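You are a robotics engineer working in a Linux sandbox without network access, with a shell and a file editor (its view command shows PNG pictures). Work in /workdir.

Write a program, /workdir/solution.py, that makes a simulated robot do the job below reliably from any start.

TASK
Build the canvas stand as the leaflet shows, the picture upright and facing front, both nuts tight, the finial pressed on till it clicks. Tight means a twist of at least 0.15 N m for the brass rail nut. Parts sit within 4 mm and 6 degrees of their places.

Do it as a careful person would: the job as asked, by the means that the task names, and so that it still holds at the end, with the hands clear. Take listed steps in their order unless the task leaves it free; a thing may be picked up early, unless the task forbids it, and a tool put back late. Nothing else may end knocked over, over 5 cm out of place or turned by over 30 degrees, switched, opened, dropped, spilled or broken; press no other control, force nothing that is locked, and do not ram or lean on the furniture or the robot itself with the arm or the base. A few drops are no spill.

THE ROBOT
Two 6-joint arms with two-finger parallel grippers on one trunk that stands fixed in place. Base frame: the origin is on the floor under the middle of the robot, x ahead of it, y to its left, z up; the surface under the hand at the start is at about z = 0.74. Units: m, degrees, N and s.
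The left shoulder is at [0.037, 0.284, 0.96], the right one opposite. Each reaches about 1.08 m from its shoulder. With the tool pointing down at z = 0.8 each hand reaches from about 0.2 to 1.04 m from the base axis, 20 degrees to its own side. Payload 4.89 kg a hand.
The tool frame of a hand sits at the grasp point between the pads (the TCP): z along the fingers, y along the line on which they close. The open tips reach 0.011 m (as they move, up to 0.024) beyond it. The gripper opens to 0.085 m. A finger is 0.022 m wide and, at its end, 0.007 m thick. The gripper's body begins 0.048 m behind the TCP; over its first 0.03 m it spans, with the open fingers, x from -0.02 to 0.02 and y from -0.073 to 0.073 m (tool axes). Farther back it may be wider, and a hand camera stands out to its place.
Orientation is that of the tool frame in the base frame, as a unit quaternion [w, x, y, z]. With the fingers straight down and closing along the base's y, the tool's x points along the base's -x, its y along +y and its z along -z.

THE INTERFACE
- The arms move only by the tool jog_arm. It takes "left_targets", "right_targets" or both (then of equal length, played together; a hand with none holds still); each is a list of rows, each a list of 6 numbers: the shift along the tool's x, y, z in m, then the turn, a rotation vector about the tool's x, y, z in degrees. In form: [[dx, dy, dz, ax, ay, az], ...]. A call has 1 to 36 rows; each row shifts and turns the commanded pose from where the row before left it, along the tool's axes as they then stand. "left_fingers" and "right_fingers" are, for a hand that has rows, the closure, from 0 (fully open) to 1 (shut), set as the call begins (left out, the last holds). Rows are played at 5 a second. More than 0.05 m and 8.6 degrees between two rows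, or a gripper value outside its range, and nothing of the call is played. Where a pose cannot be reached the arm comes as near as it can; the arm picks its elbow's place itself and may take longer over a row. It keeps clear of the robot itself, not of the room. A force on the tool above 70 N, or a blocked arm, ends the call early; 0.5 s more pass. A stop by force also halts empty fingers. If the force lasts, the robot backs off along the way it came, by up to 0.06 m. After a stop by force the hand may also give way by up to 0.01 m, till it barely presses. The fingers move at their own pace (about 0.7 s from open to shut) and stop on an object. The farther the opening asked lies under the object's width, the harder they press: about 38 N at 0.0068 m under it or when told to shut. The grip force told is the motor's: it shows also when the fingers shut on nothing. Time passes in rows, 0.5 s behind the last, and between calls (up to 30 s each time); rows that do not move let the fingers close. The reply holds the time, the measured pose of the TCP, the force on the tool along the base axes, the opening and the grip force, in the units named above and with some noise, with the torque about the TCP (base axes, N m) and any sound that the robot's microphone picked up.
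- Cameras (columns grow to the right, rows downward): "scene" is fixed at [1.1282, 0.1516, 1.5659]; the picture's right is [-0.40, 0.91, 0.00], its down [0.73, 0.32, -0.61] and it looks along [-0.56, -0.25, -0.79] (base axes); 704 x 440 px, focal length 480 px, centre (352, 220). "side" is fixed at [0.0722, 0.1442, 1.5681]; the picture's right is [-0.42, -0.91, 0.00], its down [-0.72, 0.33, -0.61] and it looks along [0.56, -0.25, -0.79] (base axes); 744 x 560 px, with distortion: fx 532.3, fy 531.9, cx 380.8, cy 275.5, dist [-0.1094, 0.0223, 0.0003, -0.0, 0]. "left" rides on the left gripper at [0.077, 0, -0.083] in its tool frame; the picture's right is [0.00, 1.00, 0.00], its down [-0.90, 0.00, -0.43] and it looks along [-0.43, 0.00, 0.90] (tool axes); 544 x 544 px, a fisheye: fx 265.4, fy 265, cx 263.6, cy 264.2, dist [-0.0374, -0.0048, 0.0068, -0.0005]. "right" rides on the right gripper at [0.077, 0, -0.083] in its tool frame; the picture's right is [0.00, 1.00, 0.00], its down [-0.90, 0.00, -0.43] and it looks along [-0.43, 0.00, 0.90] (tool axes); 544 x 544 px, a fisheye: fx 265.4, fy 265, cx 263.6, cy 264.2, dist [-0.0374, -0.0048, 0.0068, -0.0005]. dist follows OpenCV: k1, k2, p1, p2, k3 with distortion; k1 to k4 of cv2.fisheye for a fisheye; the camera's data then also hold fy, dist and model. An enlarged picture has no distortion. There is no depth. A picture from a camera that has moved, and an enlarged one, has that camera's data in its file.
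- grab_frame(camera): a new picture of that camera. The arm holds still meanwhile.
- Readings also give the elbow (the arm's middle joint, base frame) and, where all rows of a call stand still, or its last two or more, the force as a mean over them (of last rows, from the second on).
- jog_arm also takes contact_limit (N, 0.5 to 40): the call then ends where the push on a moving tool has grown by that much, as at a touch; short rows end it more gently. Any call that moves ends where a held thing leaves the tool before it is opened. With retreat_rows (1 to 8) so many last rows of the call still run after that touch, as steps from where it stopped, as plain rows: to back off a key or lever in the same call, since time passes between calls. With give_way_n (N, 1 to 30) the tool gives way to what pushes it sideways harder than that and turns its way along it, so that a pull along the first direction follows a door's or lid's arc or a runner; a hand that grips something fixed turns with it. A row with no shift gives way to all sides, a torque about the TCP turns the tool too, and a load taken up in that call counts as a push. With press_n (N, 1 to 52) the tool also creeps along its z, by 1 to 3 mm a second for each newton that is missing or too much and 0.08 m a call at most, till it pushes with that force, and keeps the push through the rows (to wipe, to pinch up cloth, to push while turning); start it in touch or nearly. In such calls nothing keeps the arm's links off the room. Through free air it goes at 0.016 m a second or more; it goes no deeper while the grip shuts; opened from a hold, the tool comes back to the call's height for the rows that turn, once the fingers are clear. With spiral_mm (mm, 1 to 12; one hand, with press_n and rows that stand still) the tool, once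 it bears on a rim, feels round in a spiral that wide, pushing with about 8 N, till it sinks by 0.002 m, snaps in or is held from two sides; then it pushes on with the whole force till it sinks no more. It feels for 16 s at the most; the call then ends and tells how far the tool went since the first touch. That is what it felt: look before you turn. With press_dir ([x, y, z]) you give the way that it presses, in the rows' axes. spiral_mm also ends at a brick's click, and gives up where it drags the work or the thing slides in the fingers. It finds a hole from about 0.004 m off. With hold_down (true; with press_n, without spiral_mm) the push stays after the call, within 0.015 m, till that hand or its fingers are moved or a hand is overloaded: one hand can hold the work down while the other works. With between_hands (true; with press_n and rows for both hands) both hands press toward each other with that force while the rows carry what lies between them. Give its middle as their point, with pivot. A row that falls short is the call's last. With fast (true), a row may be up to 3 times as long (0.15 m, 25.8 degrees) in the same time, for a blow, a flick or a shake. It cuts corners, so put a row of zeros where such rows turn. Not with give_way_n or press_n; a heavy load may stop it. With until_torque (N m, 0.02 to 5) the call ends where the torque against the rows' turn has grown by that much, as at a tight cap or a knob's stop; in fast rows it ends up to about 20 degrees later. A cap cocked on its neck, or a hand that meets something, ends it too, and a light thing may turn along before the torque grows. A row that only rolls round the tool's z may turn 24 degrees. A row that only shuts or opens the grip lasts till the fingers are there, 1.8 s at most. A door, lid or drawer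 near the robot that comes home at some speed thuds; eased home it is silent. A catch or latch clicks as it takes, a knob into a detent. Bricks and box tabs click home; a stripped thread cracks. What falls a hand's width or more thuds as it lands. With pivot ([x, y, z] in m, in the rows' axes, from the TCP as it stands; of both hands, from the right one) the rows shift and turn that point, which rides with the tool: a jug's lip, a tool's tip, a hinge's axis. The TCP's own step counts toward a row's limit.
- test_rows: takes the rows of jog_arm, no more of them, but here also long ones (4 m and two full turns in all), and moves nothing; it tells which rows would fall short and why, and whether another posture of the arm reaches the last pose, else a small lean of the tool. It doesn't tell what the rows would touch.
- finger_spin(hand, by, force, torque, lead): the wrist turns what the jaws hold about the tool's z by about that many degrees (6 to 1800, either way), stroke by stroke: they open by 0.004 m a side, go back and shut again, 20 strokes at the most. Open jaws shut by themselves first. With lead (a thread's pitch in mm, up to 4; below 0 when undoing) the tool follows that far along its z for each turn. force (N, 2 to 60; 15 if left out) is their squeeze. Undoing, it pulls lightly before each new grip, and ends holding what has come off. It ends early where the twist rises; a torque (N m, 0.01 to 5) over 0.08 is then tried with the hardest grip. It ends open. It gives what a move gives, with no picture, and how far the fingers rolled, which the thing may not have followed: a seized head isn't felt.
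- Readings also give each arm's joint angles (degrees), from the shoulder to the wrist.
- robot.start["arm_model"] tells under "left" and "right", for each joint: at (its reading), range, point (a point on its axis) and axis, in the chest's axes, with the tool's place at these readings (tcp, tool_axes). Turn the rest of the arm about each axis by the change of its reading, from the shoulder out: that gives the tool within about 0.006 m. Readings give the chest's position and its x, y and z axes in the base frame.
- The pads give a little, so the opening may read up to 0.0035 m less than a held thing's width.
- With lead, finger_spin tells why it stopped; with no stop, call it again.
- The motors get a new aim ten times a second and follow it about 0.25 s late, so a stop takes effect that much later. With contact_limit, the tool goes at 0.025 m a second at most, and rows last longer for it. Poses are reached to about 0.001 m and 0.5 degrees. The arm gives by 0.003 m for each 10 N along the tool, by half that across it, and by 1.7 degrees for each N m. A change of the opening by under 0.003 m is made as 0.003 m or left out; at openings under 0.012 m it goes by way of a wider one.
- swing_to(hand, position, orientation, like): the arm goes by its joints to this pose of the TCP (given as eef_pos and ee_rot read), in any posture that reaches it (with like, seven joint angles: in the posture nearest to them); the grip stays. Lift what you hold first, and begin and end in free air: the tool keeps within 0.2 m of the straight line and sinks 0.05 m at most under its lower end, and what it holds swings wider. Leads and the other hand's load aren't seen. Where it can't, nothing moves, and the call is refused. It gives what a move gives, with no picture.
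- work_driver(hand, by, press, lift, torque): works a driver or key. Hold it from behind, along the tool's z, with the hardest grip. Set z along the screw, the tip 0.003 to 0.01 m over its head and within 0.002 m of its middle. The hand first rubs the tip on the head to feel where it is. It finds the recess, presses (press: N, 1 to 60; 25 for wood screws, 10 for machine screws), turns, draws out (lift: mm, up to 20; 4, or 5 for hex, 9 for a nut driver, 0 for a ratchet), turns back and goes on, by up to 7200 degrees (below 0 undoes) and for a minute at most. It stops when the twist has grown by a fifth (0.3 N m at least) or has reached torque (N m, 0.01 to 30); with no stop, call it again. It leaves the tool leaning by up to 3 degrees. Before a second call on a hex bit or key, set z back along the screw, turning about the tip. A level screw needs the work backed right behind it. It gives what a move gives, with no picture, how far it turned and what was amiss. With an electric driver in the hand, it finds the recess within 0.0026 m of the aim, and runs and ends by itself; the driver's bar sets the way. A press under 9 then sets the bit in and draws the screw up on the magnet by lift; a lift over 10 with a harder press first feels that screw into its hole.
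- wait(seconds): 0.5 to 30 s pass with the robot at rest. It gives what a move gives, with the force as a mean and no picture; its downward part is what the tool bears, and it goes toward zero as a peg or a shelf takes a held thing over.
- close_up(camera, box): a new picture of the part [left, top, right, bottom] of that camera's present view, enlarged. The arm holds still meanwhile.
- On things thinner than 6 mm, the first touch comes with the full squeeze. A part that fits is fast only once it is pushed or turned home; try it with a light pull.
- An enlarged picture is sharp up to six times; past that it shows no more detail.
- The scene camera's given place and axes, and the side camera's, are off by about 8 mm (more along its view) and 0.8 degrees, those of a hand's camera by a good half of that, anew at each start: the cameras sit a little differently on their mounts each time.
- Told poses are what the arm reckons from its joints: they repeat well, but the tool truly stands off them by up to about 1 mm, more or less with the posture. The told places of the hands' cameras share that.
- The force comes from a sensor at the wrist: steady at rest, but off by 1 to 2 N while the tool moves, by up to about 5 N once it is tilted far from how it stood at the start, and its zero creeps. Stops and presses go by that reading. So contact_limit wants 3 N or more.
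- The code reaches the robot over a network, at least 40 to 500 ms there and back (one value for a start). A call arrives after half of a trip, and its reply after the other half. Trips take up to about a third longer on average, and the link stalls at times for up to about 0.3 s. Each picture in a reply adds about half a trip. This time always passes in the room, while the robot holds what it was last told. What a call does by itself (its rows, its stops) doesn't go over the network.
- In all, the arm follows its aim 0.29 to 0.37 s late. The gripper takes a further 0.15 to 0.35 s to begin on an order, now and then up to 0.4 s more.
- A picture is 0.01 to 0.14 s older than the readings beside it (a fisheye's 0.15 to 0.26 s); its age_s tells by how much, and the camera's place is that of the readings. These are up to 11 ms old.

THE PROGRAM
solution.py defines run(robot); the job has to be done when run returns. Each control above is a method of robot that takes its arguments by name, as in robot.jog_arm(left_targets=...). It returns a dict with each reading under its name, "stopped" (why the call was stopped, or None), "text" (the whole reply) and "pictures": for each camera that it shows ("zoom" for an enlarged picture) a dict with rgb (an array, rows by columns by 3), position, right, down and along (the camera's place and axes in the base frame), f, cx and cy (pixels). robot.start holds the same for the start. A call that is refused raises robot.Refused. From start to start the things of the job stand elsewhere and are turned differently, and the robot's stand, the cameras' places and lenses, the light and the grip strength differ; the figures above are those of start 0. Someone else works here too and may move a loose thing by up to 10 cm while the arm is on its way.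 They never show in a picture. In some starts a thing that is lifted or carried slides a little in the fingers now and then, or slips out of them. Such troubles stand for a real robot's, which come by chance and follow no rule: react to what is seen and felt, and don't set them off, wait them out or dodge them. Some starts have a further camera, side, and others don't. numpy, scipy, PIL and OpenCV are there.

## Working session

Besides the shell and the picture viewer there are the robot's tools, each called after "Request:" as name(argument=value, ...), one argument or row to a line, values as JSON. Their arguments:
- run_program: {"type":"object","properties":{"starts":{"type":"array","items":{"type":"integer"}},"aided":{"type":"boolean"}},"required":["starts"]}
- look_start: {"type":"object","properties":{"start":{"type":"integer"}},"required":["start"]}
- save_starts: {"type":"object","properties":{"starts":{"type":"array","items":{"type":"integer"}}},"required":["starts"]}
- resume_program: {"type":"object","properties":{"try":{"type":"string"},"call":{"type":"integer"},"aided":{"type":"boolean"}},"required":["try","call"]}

Start 0 reads:
clock: 0.0
left_eef_pos: [0.6321, 0.1876, 1.0527]
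left_ee_rot: [0.001, 0.0, 1.0, 0.0]
left_ft_force: [0.0, 0.0, 0.0]
left_wrist_torque: [0.0, 0.0, 0.0]
left_gripper_width: 0.085
left_grasp_force: 0.0
left_joint angles: [9.6, 16.1, 0.0, 84.7, 100.9, 90.0, 9.6]
left_elbow: [0.175, 0.394, 1.3679]
right_eef_pos: [0.4358, -0.353, 0.9875]
right_ee_rot: [0.001, 0.0, 1.0, 0.0]
right_ft_force: [0.0, 0.0, 0.0]
right_wrist_torque: [0.0, 0.0, 0.0]
right_gripper_width: 0.085
right_grasp_force: 0.0
right_joint angles: [-10.5, -14.8, 0.0, 126.0, 111.2, 90.0, -10.5]
right_elbow: [-0.045, -0.3929, 1.3709]
chest position: [-0.0, 0.0, 0.9602]
chest axes: [[1.0, 0.0004, 0.0], [-0.0004, 1.0, 0.0], [0.0, 0.0, 1.0]]
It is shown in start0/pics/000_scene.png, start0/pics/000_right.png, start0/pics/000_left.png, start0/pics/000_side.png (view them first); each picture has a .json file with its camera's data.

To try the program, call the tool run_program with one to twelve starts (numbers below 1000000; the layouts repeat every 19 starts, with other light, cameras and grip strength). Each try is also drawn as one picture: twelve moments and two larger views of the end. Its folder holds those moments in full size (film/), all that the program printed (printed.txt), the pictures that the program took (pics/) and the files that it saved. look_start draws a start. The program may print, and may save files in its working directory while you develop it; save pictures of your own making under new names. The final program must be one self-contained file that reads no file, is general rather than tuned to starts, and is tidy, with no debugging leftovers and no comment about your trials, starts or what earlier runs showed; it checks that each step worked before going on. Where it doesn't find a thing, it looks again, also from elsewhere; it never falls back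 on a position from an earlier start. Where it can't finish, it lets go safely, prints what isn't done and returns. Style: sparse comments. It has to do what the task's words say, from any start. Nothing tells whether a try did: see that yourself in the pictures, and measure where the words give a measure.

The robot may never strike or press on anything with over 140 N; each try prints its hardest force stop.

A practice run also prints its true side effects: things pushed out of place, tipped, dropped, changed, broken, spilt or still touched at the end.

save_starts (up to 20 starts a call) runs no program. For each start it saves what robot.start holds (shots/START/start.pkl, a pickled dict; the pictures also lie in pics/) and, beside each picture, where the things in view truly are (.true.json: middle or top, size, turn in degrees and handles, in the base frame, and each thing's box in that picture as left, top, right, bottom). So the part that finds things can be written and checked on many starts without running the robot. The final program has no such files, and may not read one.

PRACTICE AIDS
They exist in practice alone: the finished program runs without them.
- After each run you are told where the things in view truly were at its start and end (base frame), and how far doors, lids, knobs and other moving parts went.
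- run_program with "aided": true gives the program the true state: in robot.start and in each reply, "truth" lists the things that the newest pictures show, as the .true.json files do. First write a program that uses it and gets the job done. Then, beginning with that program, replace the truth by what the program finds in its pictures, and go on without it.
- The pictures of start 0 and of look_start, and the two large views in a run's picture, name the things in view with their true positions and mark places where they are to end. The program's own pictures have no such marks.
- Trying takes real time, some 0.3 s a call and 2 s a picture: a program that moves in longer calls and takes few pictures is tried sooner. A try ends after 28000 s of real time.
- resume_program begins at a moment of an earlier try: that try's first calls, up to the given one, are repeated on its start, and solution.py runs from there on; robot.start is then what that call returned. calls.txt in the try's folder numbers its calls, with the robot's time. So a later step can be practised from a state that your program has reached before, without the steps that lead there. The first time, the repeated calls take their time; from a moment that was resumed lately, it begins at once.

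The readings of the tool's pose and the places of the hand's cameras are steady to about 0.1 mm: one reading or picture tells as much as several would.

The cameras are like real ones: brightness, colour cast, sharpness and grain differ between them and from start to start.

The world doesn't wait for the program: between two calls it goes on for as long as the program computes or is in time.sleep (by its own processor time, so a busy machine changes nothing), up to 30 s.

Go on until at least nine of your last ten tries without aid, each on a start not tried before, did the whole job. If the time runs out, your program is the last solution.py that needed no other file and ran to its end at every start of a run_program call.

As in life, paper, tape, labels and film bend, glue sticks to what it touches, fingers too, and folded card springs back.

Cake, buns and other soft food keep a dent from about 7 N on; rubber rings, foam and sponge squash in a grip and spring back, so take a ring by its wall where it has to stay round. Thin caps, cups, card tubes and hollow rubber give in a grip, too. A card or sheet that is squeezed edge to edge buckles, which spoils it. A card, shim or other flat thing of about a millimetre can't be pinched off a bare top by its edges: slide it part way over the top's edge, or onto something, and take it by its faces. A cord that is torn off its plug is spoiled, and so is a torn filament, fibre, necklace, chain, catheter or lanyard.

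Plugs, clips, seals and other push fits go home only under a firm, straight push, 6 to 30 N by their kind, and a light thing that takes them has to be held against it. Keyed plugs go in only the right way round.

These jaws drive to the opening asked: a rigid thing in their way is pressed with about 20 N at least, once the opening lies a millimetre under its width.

```bash
cd /workdir; ls -laR . | head -50; cat start0/pics/*.json; nproc; free -g; python3 -V; pip list 2>/dev/null
```

```text
.:
total 16
drwxr-xr-x  4 agent agent 4096 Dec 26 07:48 .
drwxr-xr-x 22 root  root  4096 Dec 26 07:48 ..
drwxr-xr-x  2 agent agent 4096 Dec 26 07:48 pics
drwxr-xr-x  3 agent agent 4096 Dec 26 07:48 start0

./pics:
total 8
drwxr-xr-x 2 agent agent 4096 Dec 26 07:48 .
drwxr-xr-x 4 agent agent 4096 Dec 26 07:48 ..

./start0:
total 12
drwxr-xr-x 3 agent agent 4096 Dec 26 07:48 .
drwxr-xr-x 4 agent agent 4096 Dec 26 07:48 ..
drwxr-xr-x 2 agent agent 4096 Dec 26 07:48 pics

./start0/pics:
total 2000
drwxr-xr-x 2 agent agent   4096 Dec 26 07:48 .
drwxr-xr-x 3 agent agent   4096 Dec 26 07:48 ..
-rw-r--r-- 1 agent agent    271 Jan  1  1970 000_left.json
-rw-r--r-- 1 agent agent 448344 Jan  1  1970 000_left.png
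-rw-r--r-- 1 agent agent    274 Jan  1  1970 000_right.json
-rw-r--r-- 1 agent agent 423064 Jan  1  1970 000_right.png
-rw-r--r-- 1 agent agent    198 Jan  1  1970 000_scene.json
-rw-r--r-- 1 agent agent 533241 Jan  1  1970 000_scene.png
-rw-r--r-- 1 agent agent    274 Jan  1  1970 000_side.json
-rw-r--r-- 1 agent agent 608980 Jan  1  1970 000_side.png
{"position": [0.5554, 0.1881, 1.1359], "right": [-0.0005, 1.0, 0.0001], "down": [0.903, 0.0003, 0.4296], "along": [0.4296, 0.0003, -0.903], "f": 265.4, "cx": 263.6, "cy": 264.2, "fy": 265.0, "dist": [-0.0374, -0.0048, 0.0068, -0.0005], "model": "fisheye", "age_s": 0.235}{"position": [0.3594, -0.3532, 1.0701], "right": [0.0001, 1.0, -0.0001], "down": [0.9026, -0.0001, 0.4304], "along": [0.4304, -0.0002, -0.9026], "f": 265.4, "cx": 263.6, "cy": 264.2, "fy": 265.0, "dist": [-0.0374, -0.0048, 0.0068, -0.0005], "model": "fisheye", "age_s": 0.2}{"position": [1.1282, 0.1516, 1.5659], "right": [-0.4048, 0.9144, 0.0], "down": [0.7255, 0.3212, -0.6087], "along": [-0.5566, -0.2464, -0.7934], "f": 479.8, "cx": 352.0, "cy": 220.0, "age_s": 0.061}{"position": [0.0722, 0.1442, 1.5681], "right": [-0.4155, -0.9096, 0.0], "down": [-0.7201, 0.3289, -0.611], "along": [0.5558, -0.2539, -0.7916], "f": 532.3, "cx": 380.8, "cy": 275.5, "fy": 531.9, "dist": [-0.1094, 0.0223, 0.0003, -0.0, 0], "model": "radial", "age_s": 0.081}2
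               total        used        free      shared  buff/cache   available
Mem:               3           0           3           0           0           3
Swap:              0           0           0
Python 3.13.15
```

View /workdir/start0/pics/000_scene.png

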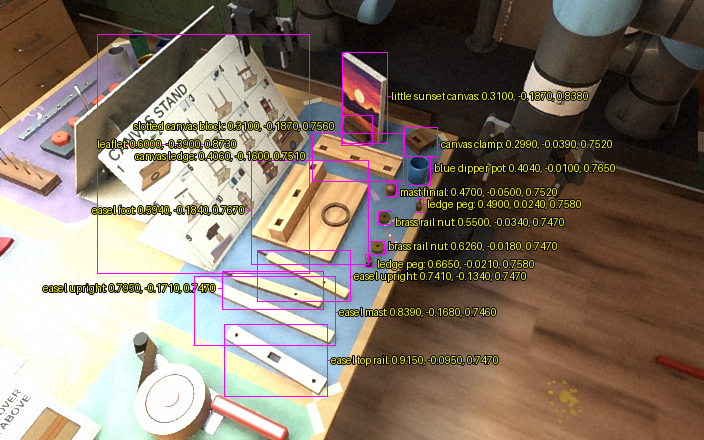

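View /workdir/start0/pics/000_right.png

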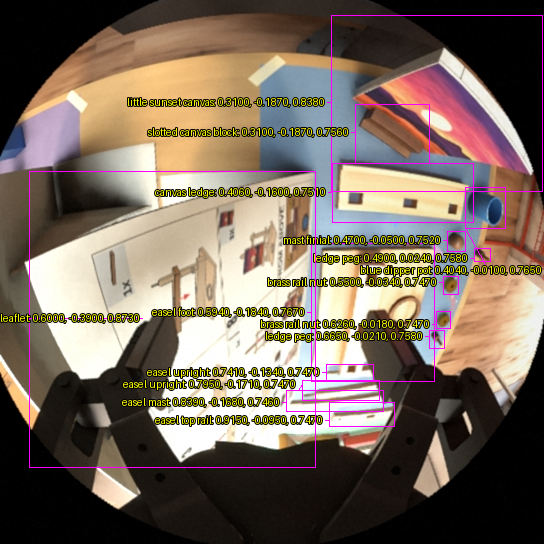

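View /workdir/start0/pics/000_left.png

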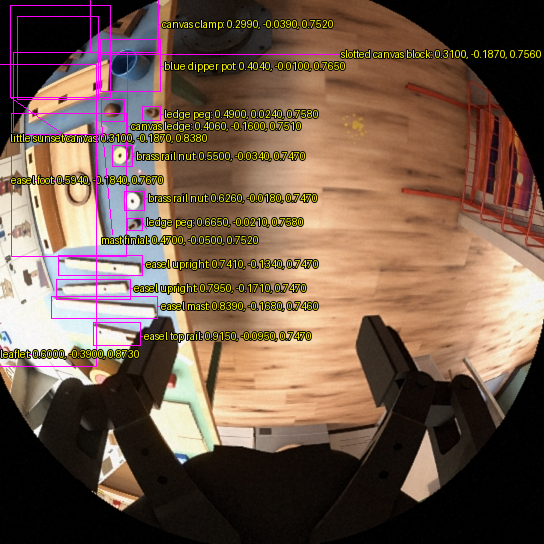

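View /workdir/start0/pics/000_side.png

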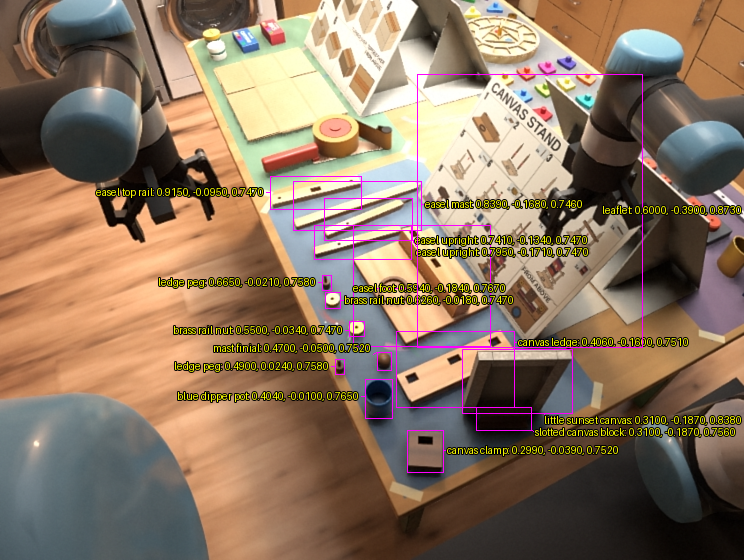

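Request:
save_starts(
  starts=[0,1,2,3,4,5,6,7,8,9,10,11,12,13,14,15,16,17,18],
)

```text
shots/0: start.pkl, pics/000_scene.true.json, pics/000_right.true.json, pics/000_left.true.json, pics/000_side.true.json
shots/1: start.pkl, pics/000_scene.true.json, pics/000_right.true.json, pics/000_left.true.json, pics/000_side.true.json
shots/2: start.pkl, pics/000_scene.true.json, pics/000_right.true.json, pics/000_left.true.json, pics/000_side.true.json
shots/3: start.pkl, pics/000_scene.true.json, pics/000_right.true.json, pics/000_left.true.json, pics/000_side.true.json
shots/4: start.pkl, pics/000_scene.true.json, pics/000_right.true.json, pics/000_left.true.json, pics/000_side.true.json
shots/5: start.pkl, pics/000_scene.true.json, pics/000_right.true.json, pics/000_left.true.json, pics/000_side.true.json
shots/6: start.pkl, pics/000_scene.true.json, pics/000_right.true.json, pics/000_left.true.json, pics/000_side.true.json
shots/7: start.pkl, pics/000_scene.true.json, pics/000_right.true.json, pics/000_left.true.json, pics/000_side.true.json
shots/8: start.pkl, pics/000_scene.true.json, pics/000_right.true.json, pics/000_left.true.json, pics/000_side.true.json
shots/9: start.pkl, pics/000_scene.true.json, pics/000_right.true.json, pics/000_left.true.json, pics/000_side.true.json
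shots/10: start.pkl, pics/000_scene.true.json, pics/000_right.true.json, pics/000_left.true.json, pics/000_side.true.json
shots/11: start.pkl, pics/000_scene.true.json, pics/000_right.true.json, pics/000_left.true.json, pics/000_side.true.json
shots/12: start.pkl, pics/000_scene.true.json, pics/000_right.true.json, pics/000_left.true.json, pics/000_side.true.json
shots/13: start.pkl, pics/000_scene.true.json, pics/000_right.true.json, pics/000_left.true.json, pics/000_side.true.json
shots/14: start.pkl, pics/000_scene.true.json, pics/000_right.true.json, pics/000_left.true.json, pics/000_side.true.json
start 15: the simulator could not run this start; take another
shots/16: start.pkl, pics/000_scene.true.json, pics/000_right.true.json, pics/000_left.true.json, pics/000_side.true.json
shots/17: start.pkl, pics/000_scene.true.json, pics/000_right.true.json, pics/000_left.true.json, pics/000_side.true.json
shots/18: start.pkl, pics/000_scene.true.json, pics/000_right.true.json, pics/000_left.true.json, pics/000_side.true.json
```

```bash
cd /workdir; ls shots/0 shots/0/pics; cat shots/0/pics/000_scene.true.json; echo; python3 -c "
import pickle
d=pickle.load(open('shots/0/start.pkl','rb'))
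for k,v in d.items():
    if k=='pictures':
        for c,p in v.items(): print(c,{a:(b if a!='rgb' else b.shape) for a,b in p.items()})
    else: print(k,v)
"; python3 -c "
import numpy, scipy, cv2, PIL; print(numpy.__version__, scipy.__version__, cv2.__version__, PIL.__version__)
import pkgutil; print([m.name for m in pkgutil.iter_modules() if 'site-packages' in str(m.module_finder)])"; which gcc g++ cc
```

```text
shots/0:
pics
start.pkl

shots/0/pics:
000_left.json
000_left.png
000_left.true.json
000_right.json
000_right.png
000_right.true.json
000_scene.json
000_scene.png
000_scene.true.json
000_side.json
000_side.png
000_side.true.json
{"time_s": 0.0, "things": [{"name": "easel foot", "centre": [0.594, -0.184, 0.767], "size": [0.216, 0.18, 0.054], "yaw": -178.0, "tilt": 0, "foot_top_z": [0.74, 0.794], "box": [251, 160, 368, 264]}, {"name": "easel upright", "centre": [0.741, -0.134, 0.747], "size": [0.018, 0.014, 0.21], "yaw": 175.0, "tilt": 90, "foot_top_z": [0.74, 0.754], "box": [257, 250, 350, 301]}, {"name": "ledge peg", "centre": [0.665, -0.021, 0.758], "size": [0.015, 0.015, 0.037], "yaw": 99.0, "tilt": 0, "foot_top_z": [0.74, 0.777], "box": [365, 254, 373, 267]}, {"name": "easel upright", "centre": [0.795, -0.171, 0.747], "size": [0.018, 0.014, 0.21], "yaw": -176.0, "tilt": 90, "foot_top_z": [0.74, 0.754], "box": [222, 271, 323, 309]}, {"name": "ledge peg", "centre": [0.49, 0.024, 0.758], "size": [0.015, 0.015, 0.037], "yaw": 22.0, "tilt": 0, "foot_top_z": [0.74, 0.777], "box": [415, 198, 423, 212]}, {"name": "canvas ledge", "centre": [0.406, -0.16, 0.751], "size": [0.208, 0.057, 0.023], "yaw": -90.0, "tilt": 0, "foot_top_z": [0.74, 0.763], "box": [312, 133, 403, 181]}, {"name": "easel top rail", "centre": [0.915, -0.095, 0.747], "size": [0.2, 0.028, 0.014],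 "yaw": 84.0, "tilt": 0, "foot_top_z": [0.74, 0.754], "box": [224, 324, 327, 396]}, {"name": "easel mast", "centre": [0.839, -0.168, 0.746], "size": [0.022, 0.012, 0.298], "yaw": 180.0, "tilt": 90, "foot_top_z": [0.74, 0.752], "box": [194, 276, 335, 345]}, {"name": "little sunset canvas", "centre": [0.31, -0.187, 0.838], "size": [0.13, 0.016, 0.18], "yaw": 65.0, "tilt": 0, "foot_top_z": [0.748, 0.928], "box": [342, 52, 387, 143]}, {"name": "canvas clamp", "centre": [0.299, -0.039, 0.752], "size": [0.052, 0.056, 0.025], "yaw": -119.0, "tilt": 0, "foot_top_z": [0.74, 0.765], "box": [404, 127, 437, 156]}, {"name": "blue dipper pot", "centre": [0.404, -0.01, 0.765], "size": [0.045, 0.045, 0.05], "yaw": -62.0, "tilt": 0, "foot_top_z": [0.74, 0.79], "box": [407, 156, 430, 185]}, {"name": "brass rail nut", "centre": [0.626, -0.018, 0.747], "size": [0.027, 0.027, 0.015], "yaw": -102.0, "tilt": 0, "foot_top_z": [0.74, 0.755], "box": [371, 241, 384, 254]}, {"name": "brass rail nut", "centre": [0.55, -0.034, 0.747], "size": [0.027, 0.027, 0.015], "yaw": 113.0, "tilt": 0, "foot_top_z": [0.74, 0.755], "box": [378, 211, 391, 224]}, {"name": "mast finial", "centre": [0.47, -0.05, 0.752], "size": [0.024, 0.024, 0.024], "yaw": -63.0, "tilt": 0, "foot_top_z": [0.74, 0.764], "box": [385, 183, 396, 196]}, {"name": "leaflet", "centre": [0.6, -0.39, 0.873], "size": [0.42, 0.193, 0.265], "yaw": -180.0, "tilt": 0, "foot_top_z": [0.74, 1.005], "box": [97, 34, 309, 273]}, {"name": "slotted canvas block", "centre": [0.31, -0.187, 0.756], "size": [0.08, 0.07, 0.032], "yaw": -115.0, "tilt": 0, "foot_top_z": [0.74, 0.772], "box": [341, 115, 372, 145]}]}
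stopped None
text clock: 0.0
left_eef_pos: [0.6321, 0.1876, 1.0527]
left_ee_rot: [0.001, 0.0, 1.0, 0.0]
left_ft_force: [0.0, 0.0, 0.0]
left_wrist_torque: [0.0, 0.0, 0.0]
left_gripper_width: 0.085
left_grasp_force: 0.0
left_joint angles: [9.6, 16.1, 0.0, 84.7, 100.9, 90.0, 9.6]
left_elbow: [0.175, 0.394, 1.3679]
right_eef_pos: [0.4358, -0.353, 0.9875]
right_ee_rot: [0.001, 0.0, 1.0, 0.0]
right_ft_force: [0.0, 0.0, 0.0]
right_wrist_torque: [0.0, 0.0, 0.0]
right_gripper_width: 0.085
right_grasp_force: 0.0
right_joint angles: [-10.5, -14.8, 0.0, 126.0, 111.2, 90.0, -10.5]
right_elbow: [-0.045, -0.3929, 1.3709]
chest position: [-0.0, 0.0, 0.9602]
chest axes: [[1.0, 0.0004, 0.0], [-0.0004, 1.0, 0.0], [0.0, 0.0, 1.0]]
clock 0.0
left_eef_pos [0.6321, 0.1876, 1.0527]
left_ee_rot [0.001, 0.0, 1.0, 0.0]
left_ft_force [0.0, 0.0, 0.0]
left_wrist_torque [0.0, 0.0, 0.0]
left_gripper_width 0.085
left_grasp_force 0.0
left_joint angles [9.6, 16.1, 0.0, 84.7, 100.9, 90.0, 9.6]
left_elbow [0.175, 0.394, 1.3679]
right_eef_pos [0.4358, -0.353, 0.9875]
right_ee_rot [0.001, 0.0, 1.0, 0.0]
right_ft_force [0.0, 0.0, 0.0]
right_wrist_torque [0.0, 0.0, 0.0]
right_gripper_width 0.085
right_grasp_force 0.0
right_joint angles [-10.5, -14.8, 0.0, 126.0, 111.2, 90.0, -10.5]
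right_elbow [-0.045, -0.3929, 1.3709]
chest position [-0.0, 0.0, 0.9602]
chest axes [[1.0, 0.0004, 0.0], [-0.0004, 1.0, 0.0], [0.0, 0.0, 1.0]]
scene {'position': array([1.1282, 0.1516, 1.5659]), 'right': array([-0.4048,  0.9144,  0.    ]), 'down': array([ 0.7255,  0.3212, -0.6087]), 'along': array([-0.5566, -0.2464, -0.7934]), 'f': 479.8, 'cx': 352.0, 'cy': 220.0, 'age_s': 0.061, 'rgb': (440, 704, 3)}
right {'position': array([ 0.3594, -0.3532,  1.0701]), 'right': array([ 1.e-04,  1.e+00, -1.e-04]), 'down': array([ 9.026e-01, -1.000e-04,  4.304e-01]), 'along': array([ 4.304e-01, -2.000e-04, -9.026e-01]), 'f': 265.4, 'cx': 263.6, 'cy': 264.2, 'fy': 265.0, 'dist': array([-0.0374, -0.0048,  0.0068, -0.0005]), 'model': 'fisheye', 'age_s': 0.2, 'rgb': (544, 544, 3)}
left {'position': array([0.5554, 0.1881, 1.1359]), 'right': array([-5.e-04,  1.e+00,  1.e-04]), 'down': array([9.030e-01, 3.000e-04, 4.296e-01]), 'along': array([ 4.296e-01,  3.000e-04, -9.030e-01]), 'f': 265.4, 'cx': 263.6, 'cy': 264.2, 'fy': 265.0, 'dist': array([-0.0374, -0.0048,  0.0068, -0.0005]), 'model': 'fisheye', 'age_s': 0.235, 'rgb': (544, 544, 3)}
side {'position': array([0.0722, 0.1442, 1.5681]), 'right': array([-0.4155, -0.9096,  0.    ]), 'down': array([-0.7201,  0.3289, -0.611 ]), 'along': array([ 0.5558, -0.2539, -0.7916]), 'f': 532.3, 'cx': 380.8, 'cy': 275.5, 'fy': 531.9, 'dist': array([-0.1094,  0.0223,  0.0003, -0.    ,  0.    ]), 'model': 'radial', 'age_s': 0.081, 'rgb': (560, 744, 3)}
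arm_model {'left': {'at': [9.59, 16.09, 0.0, 84.74, 100.88, 90.01, 9.61], 'range': [[-170.0, 170.0], [-95.0, 112.0], [0.0, 0.0], [2.0, 164.0], [-66.0, 273.0], [-170.0, 170.0], [-175.0, 175.0]], 'point': [[0.06, 0.42, 0.0], [0.037, 0.2839, 0.0], [0.037, 0.2839, 0.0], [0.175, 0.3935, 0.4084], [0.5546, 0.3293, 0.3347], [0.5334, 0.2041, 0.3347], [0.6321, 0.1874, 0.2348]], 'axis': [[0.0, 0.0, -1.0], [0.1666, 0.986, 0.0], [0.0, 0.0, 0.0], [0.1666, 0.986, 0.0], [-0.1666, -0.986, 0.0], [0.986, -0.1666, 0.0009], [-0.0009, 0.0, 1.0]], 'slides': [False, False, False, False, False, False, False], 'tcp': [0.6323, 0.1874, 0.0927], 'tool_axes': [[-1.0, -0.0003, -0.0009], [-0.0003, 1.0, 0.0], [0.0009, 0.0, -1.0]]}, 'right': {'at': [-10.46, -14.8, 0.0, 125.96, 111.24, 90.01, -10.46], 'range': [[-170.0, 170.0], [-95.0, 112.0], [0.0, 0.0], [2.0, 164.0], [-66.0, 273.0], [-170.0, 170.0], [-175.0, 175.0]], 'point': [[0.06, -0.42, 0.0], [0.085, -0.2843, 0.0], [0.085, -0.2843, 0.0], [-0.0455, -0.3934, 0.4109], [0.314, -0.4598, 0.2694], [0.3371, -0.3349, 0.2694], [0.4356, -0.3531, 0.1695]], 'axis': [[0.0, 0.0, 1.0], [0.1815, 0.9834, 0.0], [0.0, 0.0, 0.0], [0.1815, 0.9834, 0.0], [-0.1815, -0.9834, 0.0], [-0.9834, 0.1815, -0.0014], [0.0013, -0.0004, -1.0]], 'slides': [False, False, False, False, False, False, False], 'tcp': [0.4357, -0.3531, 0.0275], 'tool_axes': [[-1.0, 0.0, -0.0013], [0.0, 1.0, -0.0004], [0.0013, -0.0004, -1.0]]}}
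2.3.5 1.16.1 4.12.0 12.3.0
['OpenGL', 'PIL', 'absl', 'etils', 'fsspec', 'glfw', 'importlib_resources', 'mujoco', 'numpy', 'scipy', 'typing_extensions', 'zipp']which: no gcc in (/usr/local/sbin:/usr/local/bin:/usr/sbin:/usr/bin:/sbin:/bin)
which: no g++ in (/usr/local/sbin:/usr/local/bin:/usr/sbin:/usr/bin:/sbin:/bin)
which: no cc in (/usr/local/sbin:/usr/local/bin:/usr/sbin:/usr/bin:/sbin:/bin)
```

```bash
cd /workdir; mkdir -p dev; cat > dev/sheet.py <<'E'
import sys
from PIL import Image, ImageDraw
def sheet(files, out, cols=3, scale=1.0, labels=None):
    ims=[Image.open(f).convert('RGB') if isinstance(f,str) else f for f in files]
    w=int(max(i.width for i in ims)*scale); h=int(max(i.height for i in ims)*scale)
    rows=(len(ims)+cols-1)//cols
    S=Image.new('RGB',(w*cols,h*rows))
    for k,i in enumerate(ims):
        i=i.resize((int(i.width*scale),int(i.height*scale)),Image.LANCZOS)
        d=ImageDraw.Draw(i); t=labels[k] if labels else (files[k][-40:] if isinstance(files[k],str) else str(k))
        d.rectangle([0,0,6*len(t)+4,12],fill=(0,0,0)); d.text((2,0),t,fill=(255,255,0))
        S.paste(i,((k%cols)*w,(k//cols)*h))
    S.save(out)
if __name__=='__main__':
    sheet(sys.argv[4:],sys.argv[1],int(sys.argv[2]),float(sys.argv[3]))
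E
python3 dev/sheet.py /tmp/a.png 3 0.9 shots/{0,1,2,3,4,5,6,7,8}/pics/000_scene.png
python3 dev/sheet.py /tmp/b.png 3 0.9 shots/{9,10,11,12,13,14,16,17,18}/pics/000_scene.png
python3 - <<'E'
import json,pickle,glob,numpy as np
for s in range(19):
    if s==15: continue
    d=pickle.load(open(f'shots/{s}/start.pkl','rb'))
    print(s,d['left_eef_pos'],d['right_eef_pos'],d['chest position'],d['pictures']['scene']['position'],d['pictures']['scene']['f'],d['pictures']['scene']['rgb'].shape,d['pictures']['side']['position'] if 'side' in d['pictures'] else None, d['pictures']['left']['f'])
    T={}
    for f in glob.glob(f'shots/{s}/pics/*.true.json'):
        for t in json.load(open(f))['things']:
            T[(t['name'],tuple(t['centre']))]=t
    for k in sorted(T):
        t=T[k]
        if s<5: print('    ',t['name'],t['centre'],t['size'],t['yaw'],t['tilt'])
E
```

```text
0 [0.6321, 0.1876, 1.0527] [0.4358, -0.353, 0.9875] [-0.0, 0.0, 0.9602] [1.1282 0.1516 1.5659] 479.8 (440, 704, 3) [0.0722 0.1442 1.5681] 265.4
     blue dipper pot [0.404, -0.01, 0.765] [0.045, 0.045, 0.05] -62.0 0
     brass rail nut [0.55, -0.034, 0.747] [0.027, 0.027, 0.015] 113.0 0
     brass rail nut [0.626, -0.018, 0.747] [0.027, 0.027, 0.015] -102.0 0
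     canvas clamp [0.299, -0.039, 0.752] [0.052, 0.056, 0.025] -119.0 0
     canvas ledge [0.406, -0.16, 0.751] [0.208, 0.057, 0.023] -90.0 0
     easel foot [0.594, -0.184, 0.767] [0.216, 0.18, 0.054] -178.0 0
     easel mast [0.839, -0.168, 0.746] [0.022, 0.012, 0.298] 180.0 90
     easel top rail [0.915, -0.095, 0.747] [0.2, 0.028, 0.014] 84.0 0
     easel upright [0.741, -0.134, 0.747] [0.018, 0.014, 0.21] 175.0 90
     easel upright [0.795, -0.171, 0.747] [0.018, 0.014, 0.21] -176.0 90
     leaflet [0.6, -0.39, 0.873] [0.42, 0.193, 0.265] -180.0 0
     ledge peg [0.49, 0.024, 0.758] [0.015, 0.015, 0.037] 22.0 0
     ledge peg [0.665, -0.021, 0.758] [0.015, 0.015, 0.037] 99.0 0
     little sunset canvas [0.31, -0.187, 0.838] [0.13, 0.016, 0.18] 65.0 0
     mast finial [0.47, -0.05, 0.752] [0.024, 0.024, 0.024] -63.0 0
     slotted canvas block [0.31, -0.187, 0.756] [0.08, 0.07, 0.032] -115.0 0
1 [0.5774, 0.1728, 0.9967] [0.647, -0.3776, 1.0442] [-0.0, 0.0001, 0.96] [1.2095 0.1253 1.6043] 546.2 (440, 704, 3) [0.102  0.1277 1.6042] 265.4
     blue dipper pot [0.325, 0.008, 0.765] [0.045, 0.045, 0.05] -80.0 0
     brass rail nut [0.598, -0.02, 0.747] [0.027, 0.027, 0.015] 72.0 0
     brass rail nut [0.683, -0.018, 0.747] [0.027, 0.027, 0.015] -39.0 0
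     canvas clamp [0.388, -0.129, 0.752] [0.052, 0.056, 0.025] 106.0 0
     canvas ledge [0.482, -0.165, 0.751] [0.208, 0.057, 0.023] -96.0 0
     easel foot [0.653, -0.158, 0.767] [0.216, 0.18, 0.054] 175.0 0
     easel mast [0.915, -0.173, 0.746] [0.022, 0.012, 0.298] -178.0 90
     easel top rail [0.983, -0.246, 0.747] [0.2, 0.028, 0.014] 81.0 0
     easel upright [0.8, -0.155, 0.747] [0.018, 0.014, 0.21] -180.0 90
     easel upright [0.848, -0.143, 0.747] [0.018, 0.014, 0.21] 178.0 90
     leaflet [0.605, -0.589, 0.873] [0.42, 0.193, 0.265] 0.0 0
     leaflet [0.65, -0.39, 0.873] [0.42, 0.193, 0.265] -180.0 0
     ledge peg [0.384, -0.059, 0.758] [0.015, 0.015, 0.037] -115.0 0
     ledge peg [0.497, 0.011, 0.758] [0.015, 0.015, 0.037] 74.0 0
     little sunset canvas [0.363, -0.256, 0.838] [0.13, 0.016, 0.18] 90.0 0
     mast finial [0.542, -0.025, 0.752] [0.024, 0.024, 0.024] 90.0 0
2 [0.5707, 0.2071, 1.0084] [0.5035, -0.3388, 1.0319] [0.0, 0.0, 0.9599] [1.1624 0.2981 1.4173] 503.8 (440, 704, 3) [1.6913 0.6136 1.8453] 265.4
     blue dipper pot [0.246, 0.033, 0.765] [0.045, 0.045, 0.05] -103.0 0
     brass rail nut [0.52, 0.02, 0.747] [0.027, 0.027, 0.015] -164.0 0
     brass rail nut [0.58, 0.002, 0.747] [0.027, 0.027, 0.015] 66.0 0
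     canvas clamp [0.267, -0.042, 0.752] [0.052, 0.056, 0.025] -98.0 0
     canvas ledge [0.348, -0.049, 0.751] [0.208, 0.057, 0.023] -93.0 0
     easel foot [0.542, -0.127, 0.767] [0.216, 0.18, 0.054] 179.0 0
     easel mast [0.795, -0.096, 0.746] [0.022, 0.012, 0.298] -178.0 90
     easel top rail [0.876, -0.051, 0.747] [0.2, 0.028, 0.014] 91.0 0
     easel upright [0.698, -0.057, 0.747] [0.018, 0.014, 0.21] 174.0 90
     easel upright [0.75, -0.105, 0.747] [0.018, 0.014, 0.21] -180.0 90
     leaflet [0.505, -0.539, 0.873] [0.42, 0.193, 0.265] 0.0 0
     leaflet [0.55, -0.341, 0.873] [0.42, 0.193, 0.265] -180.0 0
     ledge peg [0.644, 0.005, 0.758] [0.015, 0.015, 0.037] -26.0 0
     ledge peg [0.849, -0.249, 0.758] [0.015, 0.015, 0.037] 70.0 0
     little sunset canvas [0.251, -0.232, 0.838] [0.13, 0.016, 0.18] 119.0 0
     mast finial [0.441, 0.017, 0.752] [0.024, 0.024, 0.024] 40.0 0
3 [0.6255, 0.4089, 0.9951] [0.5816, -0.1649, 1.0393] [-0.0, 0.0, 0.9601] [1.2417 0.3906 1.429 ] 476.8 (440, 704, 3) [1.84   0.6426 1.8084] 265.4
     blue dipper pot [0.29, 0.186, 0.765] [0.045, 0.045, 0.05] -122.0 0
     brass rail nut [0.559, 0.188, 0.747] [0.027, 0.027, 0.015] 71.0 0
     brass rail nut [0.618, 0.198, 0.747] [0.027, 0.027, 0.015] 148.0 0
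     canvas clamp [0.312, 0.106, 0.752] [0.052, 0.056, 0.025] -102.0 0
     canvas ledge [0.408, 0.055, 0.751] [0.208, 0.057, 0.023] -92.0 0
     easel foot [0.589, 0.021, 0.767] [0.216, 0.18, 0.054] -176.0 0
     easel mast [0.852, 0.066, 0.746] [0.022, 0.012, 0.298] -177.0 90
     easel top rail [0.933, 0.116, 0.747] [0.2, 0.028, 0.014] -88.0 0
     easel upright [0.751, 0.046, 0.747] [0.018, 0.014, 0.21] 178.0 90
     easel upright [0.795, 0.064, 0.747] [0.018, 0.014, 0.21] 179.0 90
     leaflet [0.559, -0.389, 0.873] [0.42, 0.193, 0.265] 0.0 0
     leaflet [0.6, -0.191, 0.873] [0.42, 0.193, 0.265] -180.0 0
     ledge peg [0.667, 0.203, 0.758] [0.015, 0.015, 0.037] 127.0 0
     ledge peg [0.71, 0.15, 0.758] [0.015, 0.015, 0.037] 154.0 0
     little sunset canvas [0.304, -0.009, 0.838] [0.13, 0.016, 0.18] 76.0 0
     mast finial [0.495, 0.185, 0.752] [0.024, 0.024, 0.024] -155.0 0
4 [0.6332, 0.1753, 0.9993] [0.5499, -0.3711, 1.0568] [0.0, 0.0001, 0.9601] [-0.1478  0.2881  1.8485] 604.4 (440, 704, 3) [0.9933 0.2428 1.5832] 265.4
     blue dipper pot [0.237, -0.03, 0.765] [0.045, 0.045, 0.05] 158.0 0
     brass rail nut [0.5, 0.003, 0.747] [0.027, 0.027, 0.015] 76.0 0
     brass rail nut [0.55, -0.016, 0.747] [0.027, 0.027, 0.015] -86.0 0
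     canvas clamp [0.22, -0.119, 0.752] [0.052, 0.056, 0.025] -84.0 0
     canvas ledge [0.346, -0.141, 0.751] [0.208, 0.057, 0.023] -84.0 0
     easel foot [0.532, -0.162, 0.767] [0.216, 0.18, 0.054] 175.0 0
     easel mast [0.798, -0.183, 0.746] [0.022, 0.012, 0.298] 178.0 90
     easel top rail [0.88, -0.105, 0.747] [0.2, 0.028, 0.014] 93.0 0
     easel upright [0.683, -0.13, 0.747] [0.018, 0.014, 0.21] -177.0 90
     easel upright [0.734, -0.157, 0.747] [0.018, 0.014, 0.21] -180.0 90
     leaflet [0.505, -0.589, 0.873] [0.42, 0.193, 0.265] 0.0 0
     leaflet [0.551, -0.382, 0.873] [0.42, 0.193, 0.265] 179.0 0
     ledge peg [0.619, -0.01, 0.758] [0.015, 0.015, 0.037] -42.0 0
     ledge peg [0.74, -0.008, 0.758] [0.015, 0.015, 0.037] -125.0 0
     little sunset canvas [0.255, -0.322, 0.838] [0.13, 0.016, 0.18] 107.0 0
     mast finial [0.432, -0.033, 0.752] [0.024, 0.024, 0.024] 98.0 0
5 [0.6256, 0.1512, 1.0618] [0.57, -0.4268, 1.0427] [-0.0002, -0.0002, 0.96] [1.1558 0.2369 1.4258] 514.3 (440, 704, 3) [0.0868 0.21   1.5871] 265.4
6 [0.6507, 0.383, 1.0784] [0.6474, -0.2355, 1.0764] [0.0, 0.0002, 0.9599] [1.1251 0.347  1.5755] 478.8 (440, 704, 3) [1.6145 0.6302 2.0749] 265.4
7 [0.6477, 0.3018, 1.0899] [0.6249, -0.225, 1.06] [-0.0001, -0.0002, 0.96] [1.2173 0.2949 1.5684] 539.2 (440, 704, 3) [0.1023 0.5735 1.3724] 265.4
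8 [0.667, 0.2652, 1.0704] [0.5933, -0.2329, 1.0357] [-0.0001, 0.0001, 0.9602] [1.0645 0.2832 1.5925] 453.8 (440, 704, 3) [1.4692 0.5173 2.1789] 265.4
9 [0.5476, 0.1204, 1.0183] [0.6431, -0.336, 1.0333] [-0.0001, 0.0001, 0.96] [0.1667 0.1462 1.6098] 438.9 (440, 704, 3) [1.0305 0.3167 1.5501] 265.4
10 [0.5414, 0.1442, 1.0509] [0.6743, -0.4129, 1.0795] [-0.0001, 0.0001, 0.96] [1.3539 0.2543 1.3587] 512.0 (440, 704, 3) [1.8984 0.5758 1.7627] 265.4
11 [0.5398, 0.1511, 1.0577] [0.5781, -0.3119, 1.0158] [-0.0001, -0.0, 0.9601] [1.3818 0.2149 1.3499] 508.4 (440, 704, 3) [1.7114 0.9087 1.7178] 265.4
12 [0.5227, 0.2019, 1.077] [0.4875, -0.2772, 0.9923] [0.0001, 0.0, 0.9601] [1.3321 0.4386 1.7952] 604.4 (440, 704, 3) [0.0661 0.3281 1.6023] 265.4
13 [0.6446, 0.2641, 1.0381] [0.5405, -0.1483, 1.0248] [-0.0001, -0.0002, 0.9599] [1.4978 0.4614 1.7483] 604.4 (440, 704, 3) [ 1.121  -0.338   1.5115] 265.4
14 [0.5829, 0.2174, 1.0647] [0.5402, -0.1497, 1.0942] [0.0001, -0.0, 0.96] [1.1017 0.3175 1.596 ] 446.5 (440, 704, 3) [1.6133 0.6207 2.0717] 265.4
16 [0.6059, 0.1806, 1.0115] [0.5553, -0.4161, 1.0683] [0.0, -0.0, 0.9599] [1.0936 0.2614 1.5478] 453.7 (440, 704, 3) [0.1496 0.1334 1.5478] 265.4
17 [0.5806, 0.1748, 1.0752] [0.6211, -0.2051, 1.0373] [0.0001, 0.0, 0.9599] [1.1443 0.5073 1.3782] 560.1 (440, 704, 3) [1.3048 0.6407 2.2317] 265.4
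18 [0.6387, 0.2281, 1.0612] [0.5727, -0.1629, 1.0607] [-0.0, -0.0, 0.9599] [0.0747 0.489  1.3572] 593.6 (440, 704, 3) [1.2793 0.435  1.3575] 265.4
```

View /tmp/a.png

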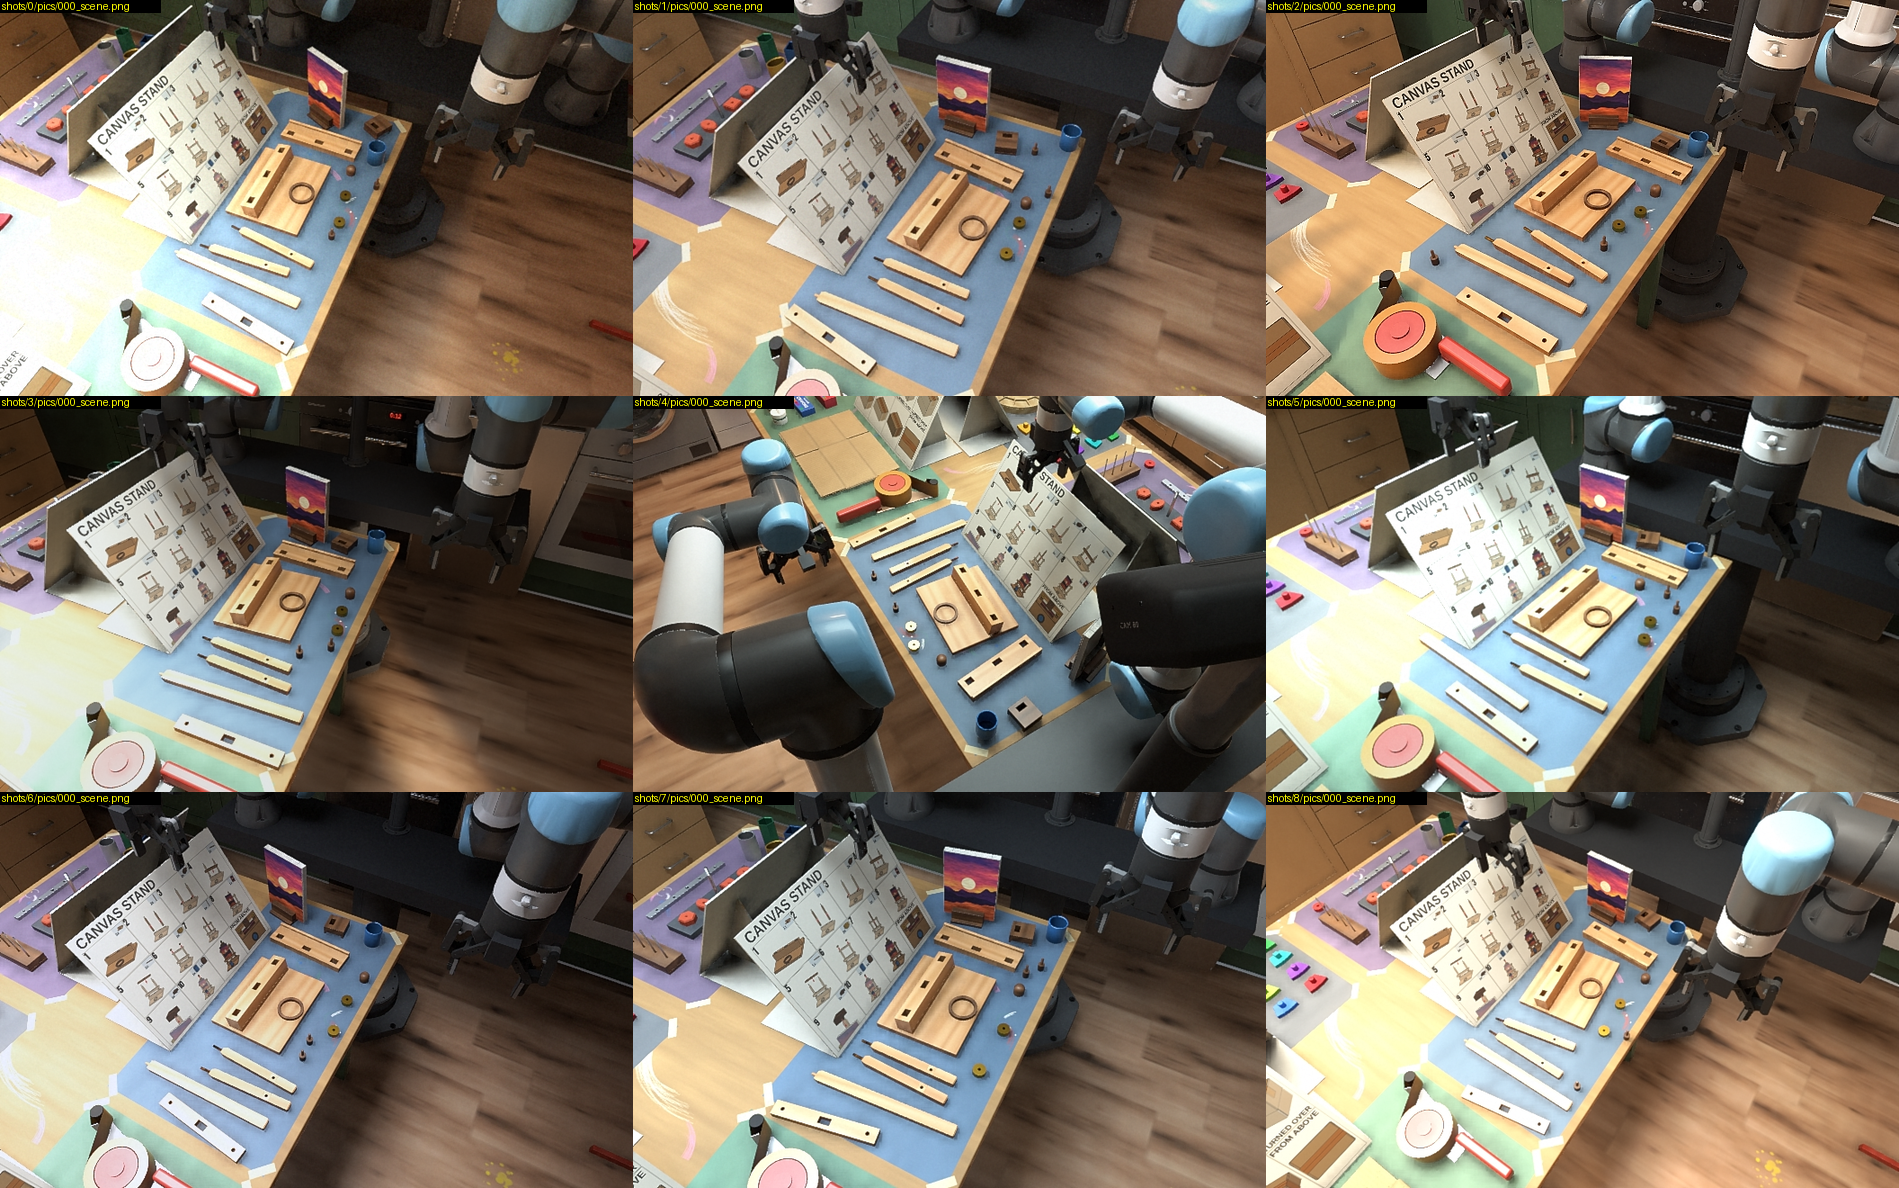

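View /tmp/b.png

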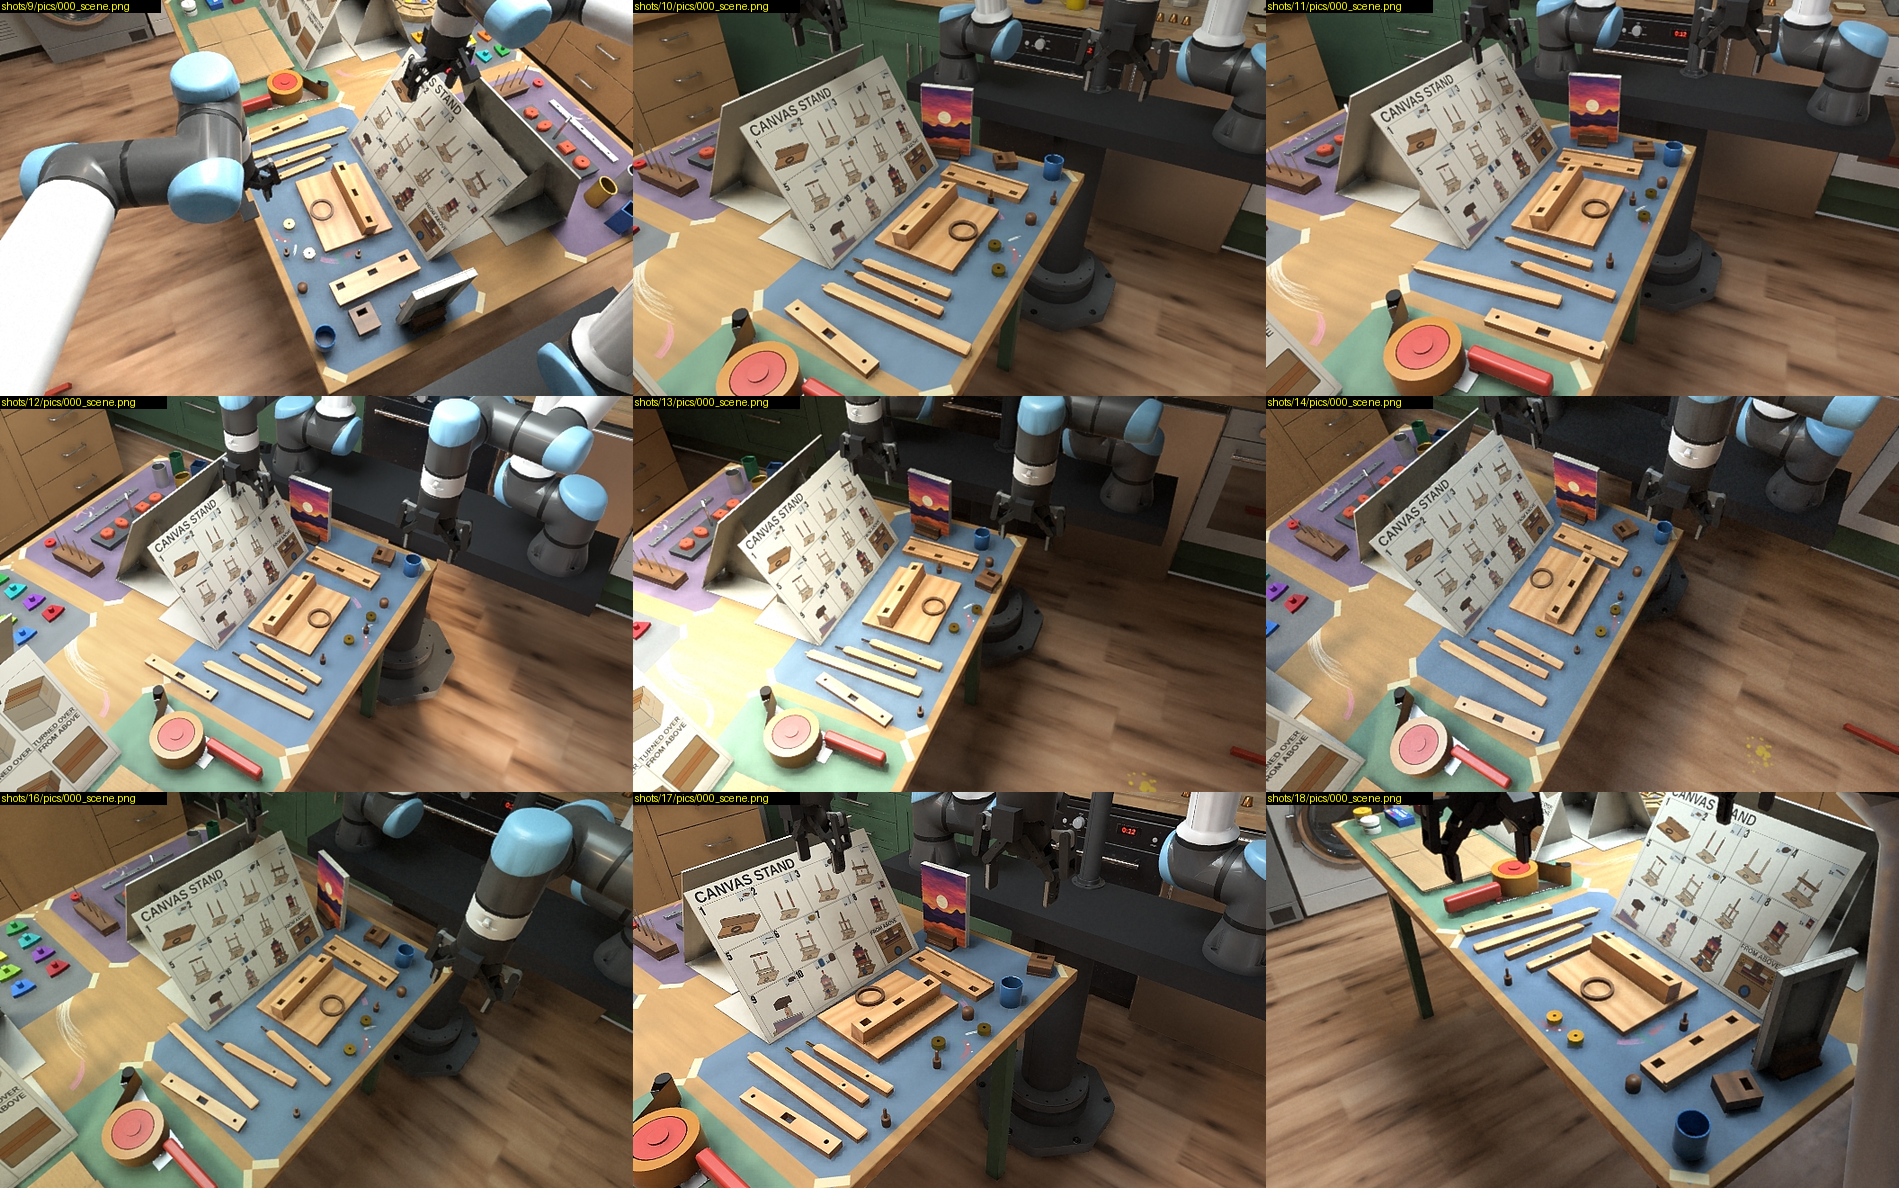

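```bash
cd /workdir; cat > solution.py <<'E'
import numpy as np
from PIL import Image
def run(robot):
    def z(cam,box,name):
        r=robot.close_up(camera=cam,box=box)
        p=r['pictures']['zoom']
        print(name,{k:(v if k!='rgb' else v.shape) for k,v in p.items()}, r.get('text'))
        Image.fromarray(p['rgb']).save(name+'.png')
    z('scene',[50,30,340,290],'leaf_all')
    k=0
    for (x,y) in [(65,115),(125,90),(185,65),(225,50),(85,160),(145,135),(205,110),(235,95),(105,200),(165,175),(225,140)]:
        z('scene',[x,y,x+90,y+80],'leaf%02d'%k); k+=1
E
```

```text
(no output)
```

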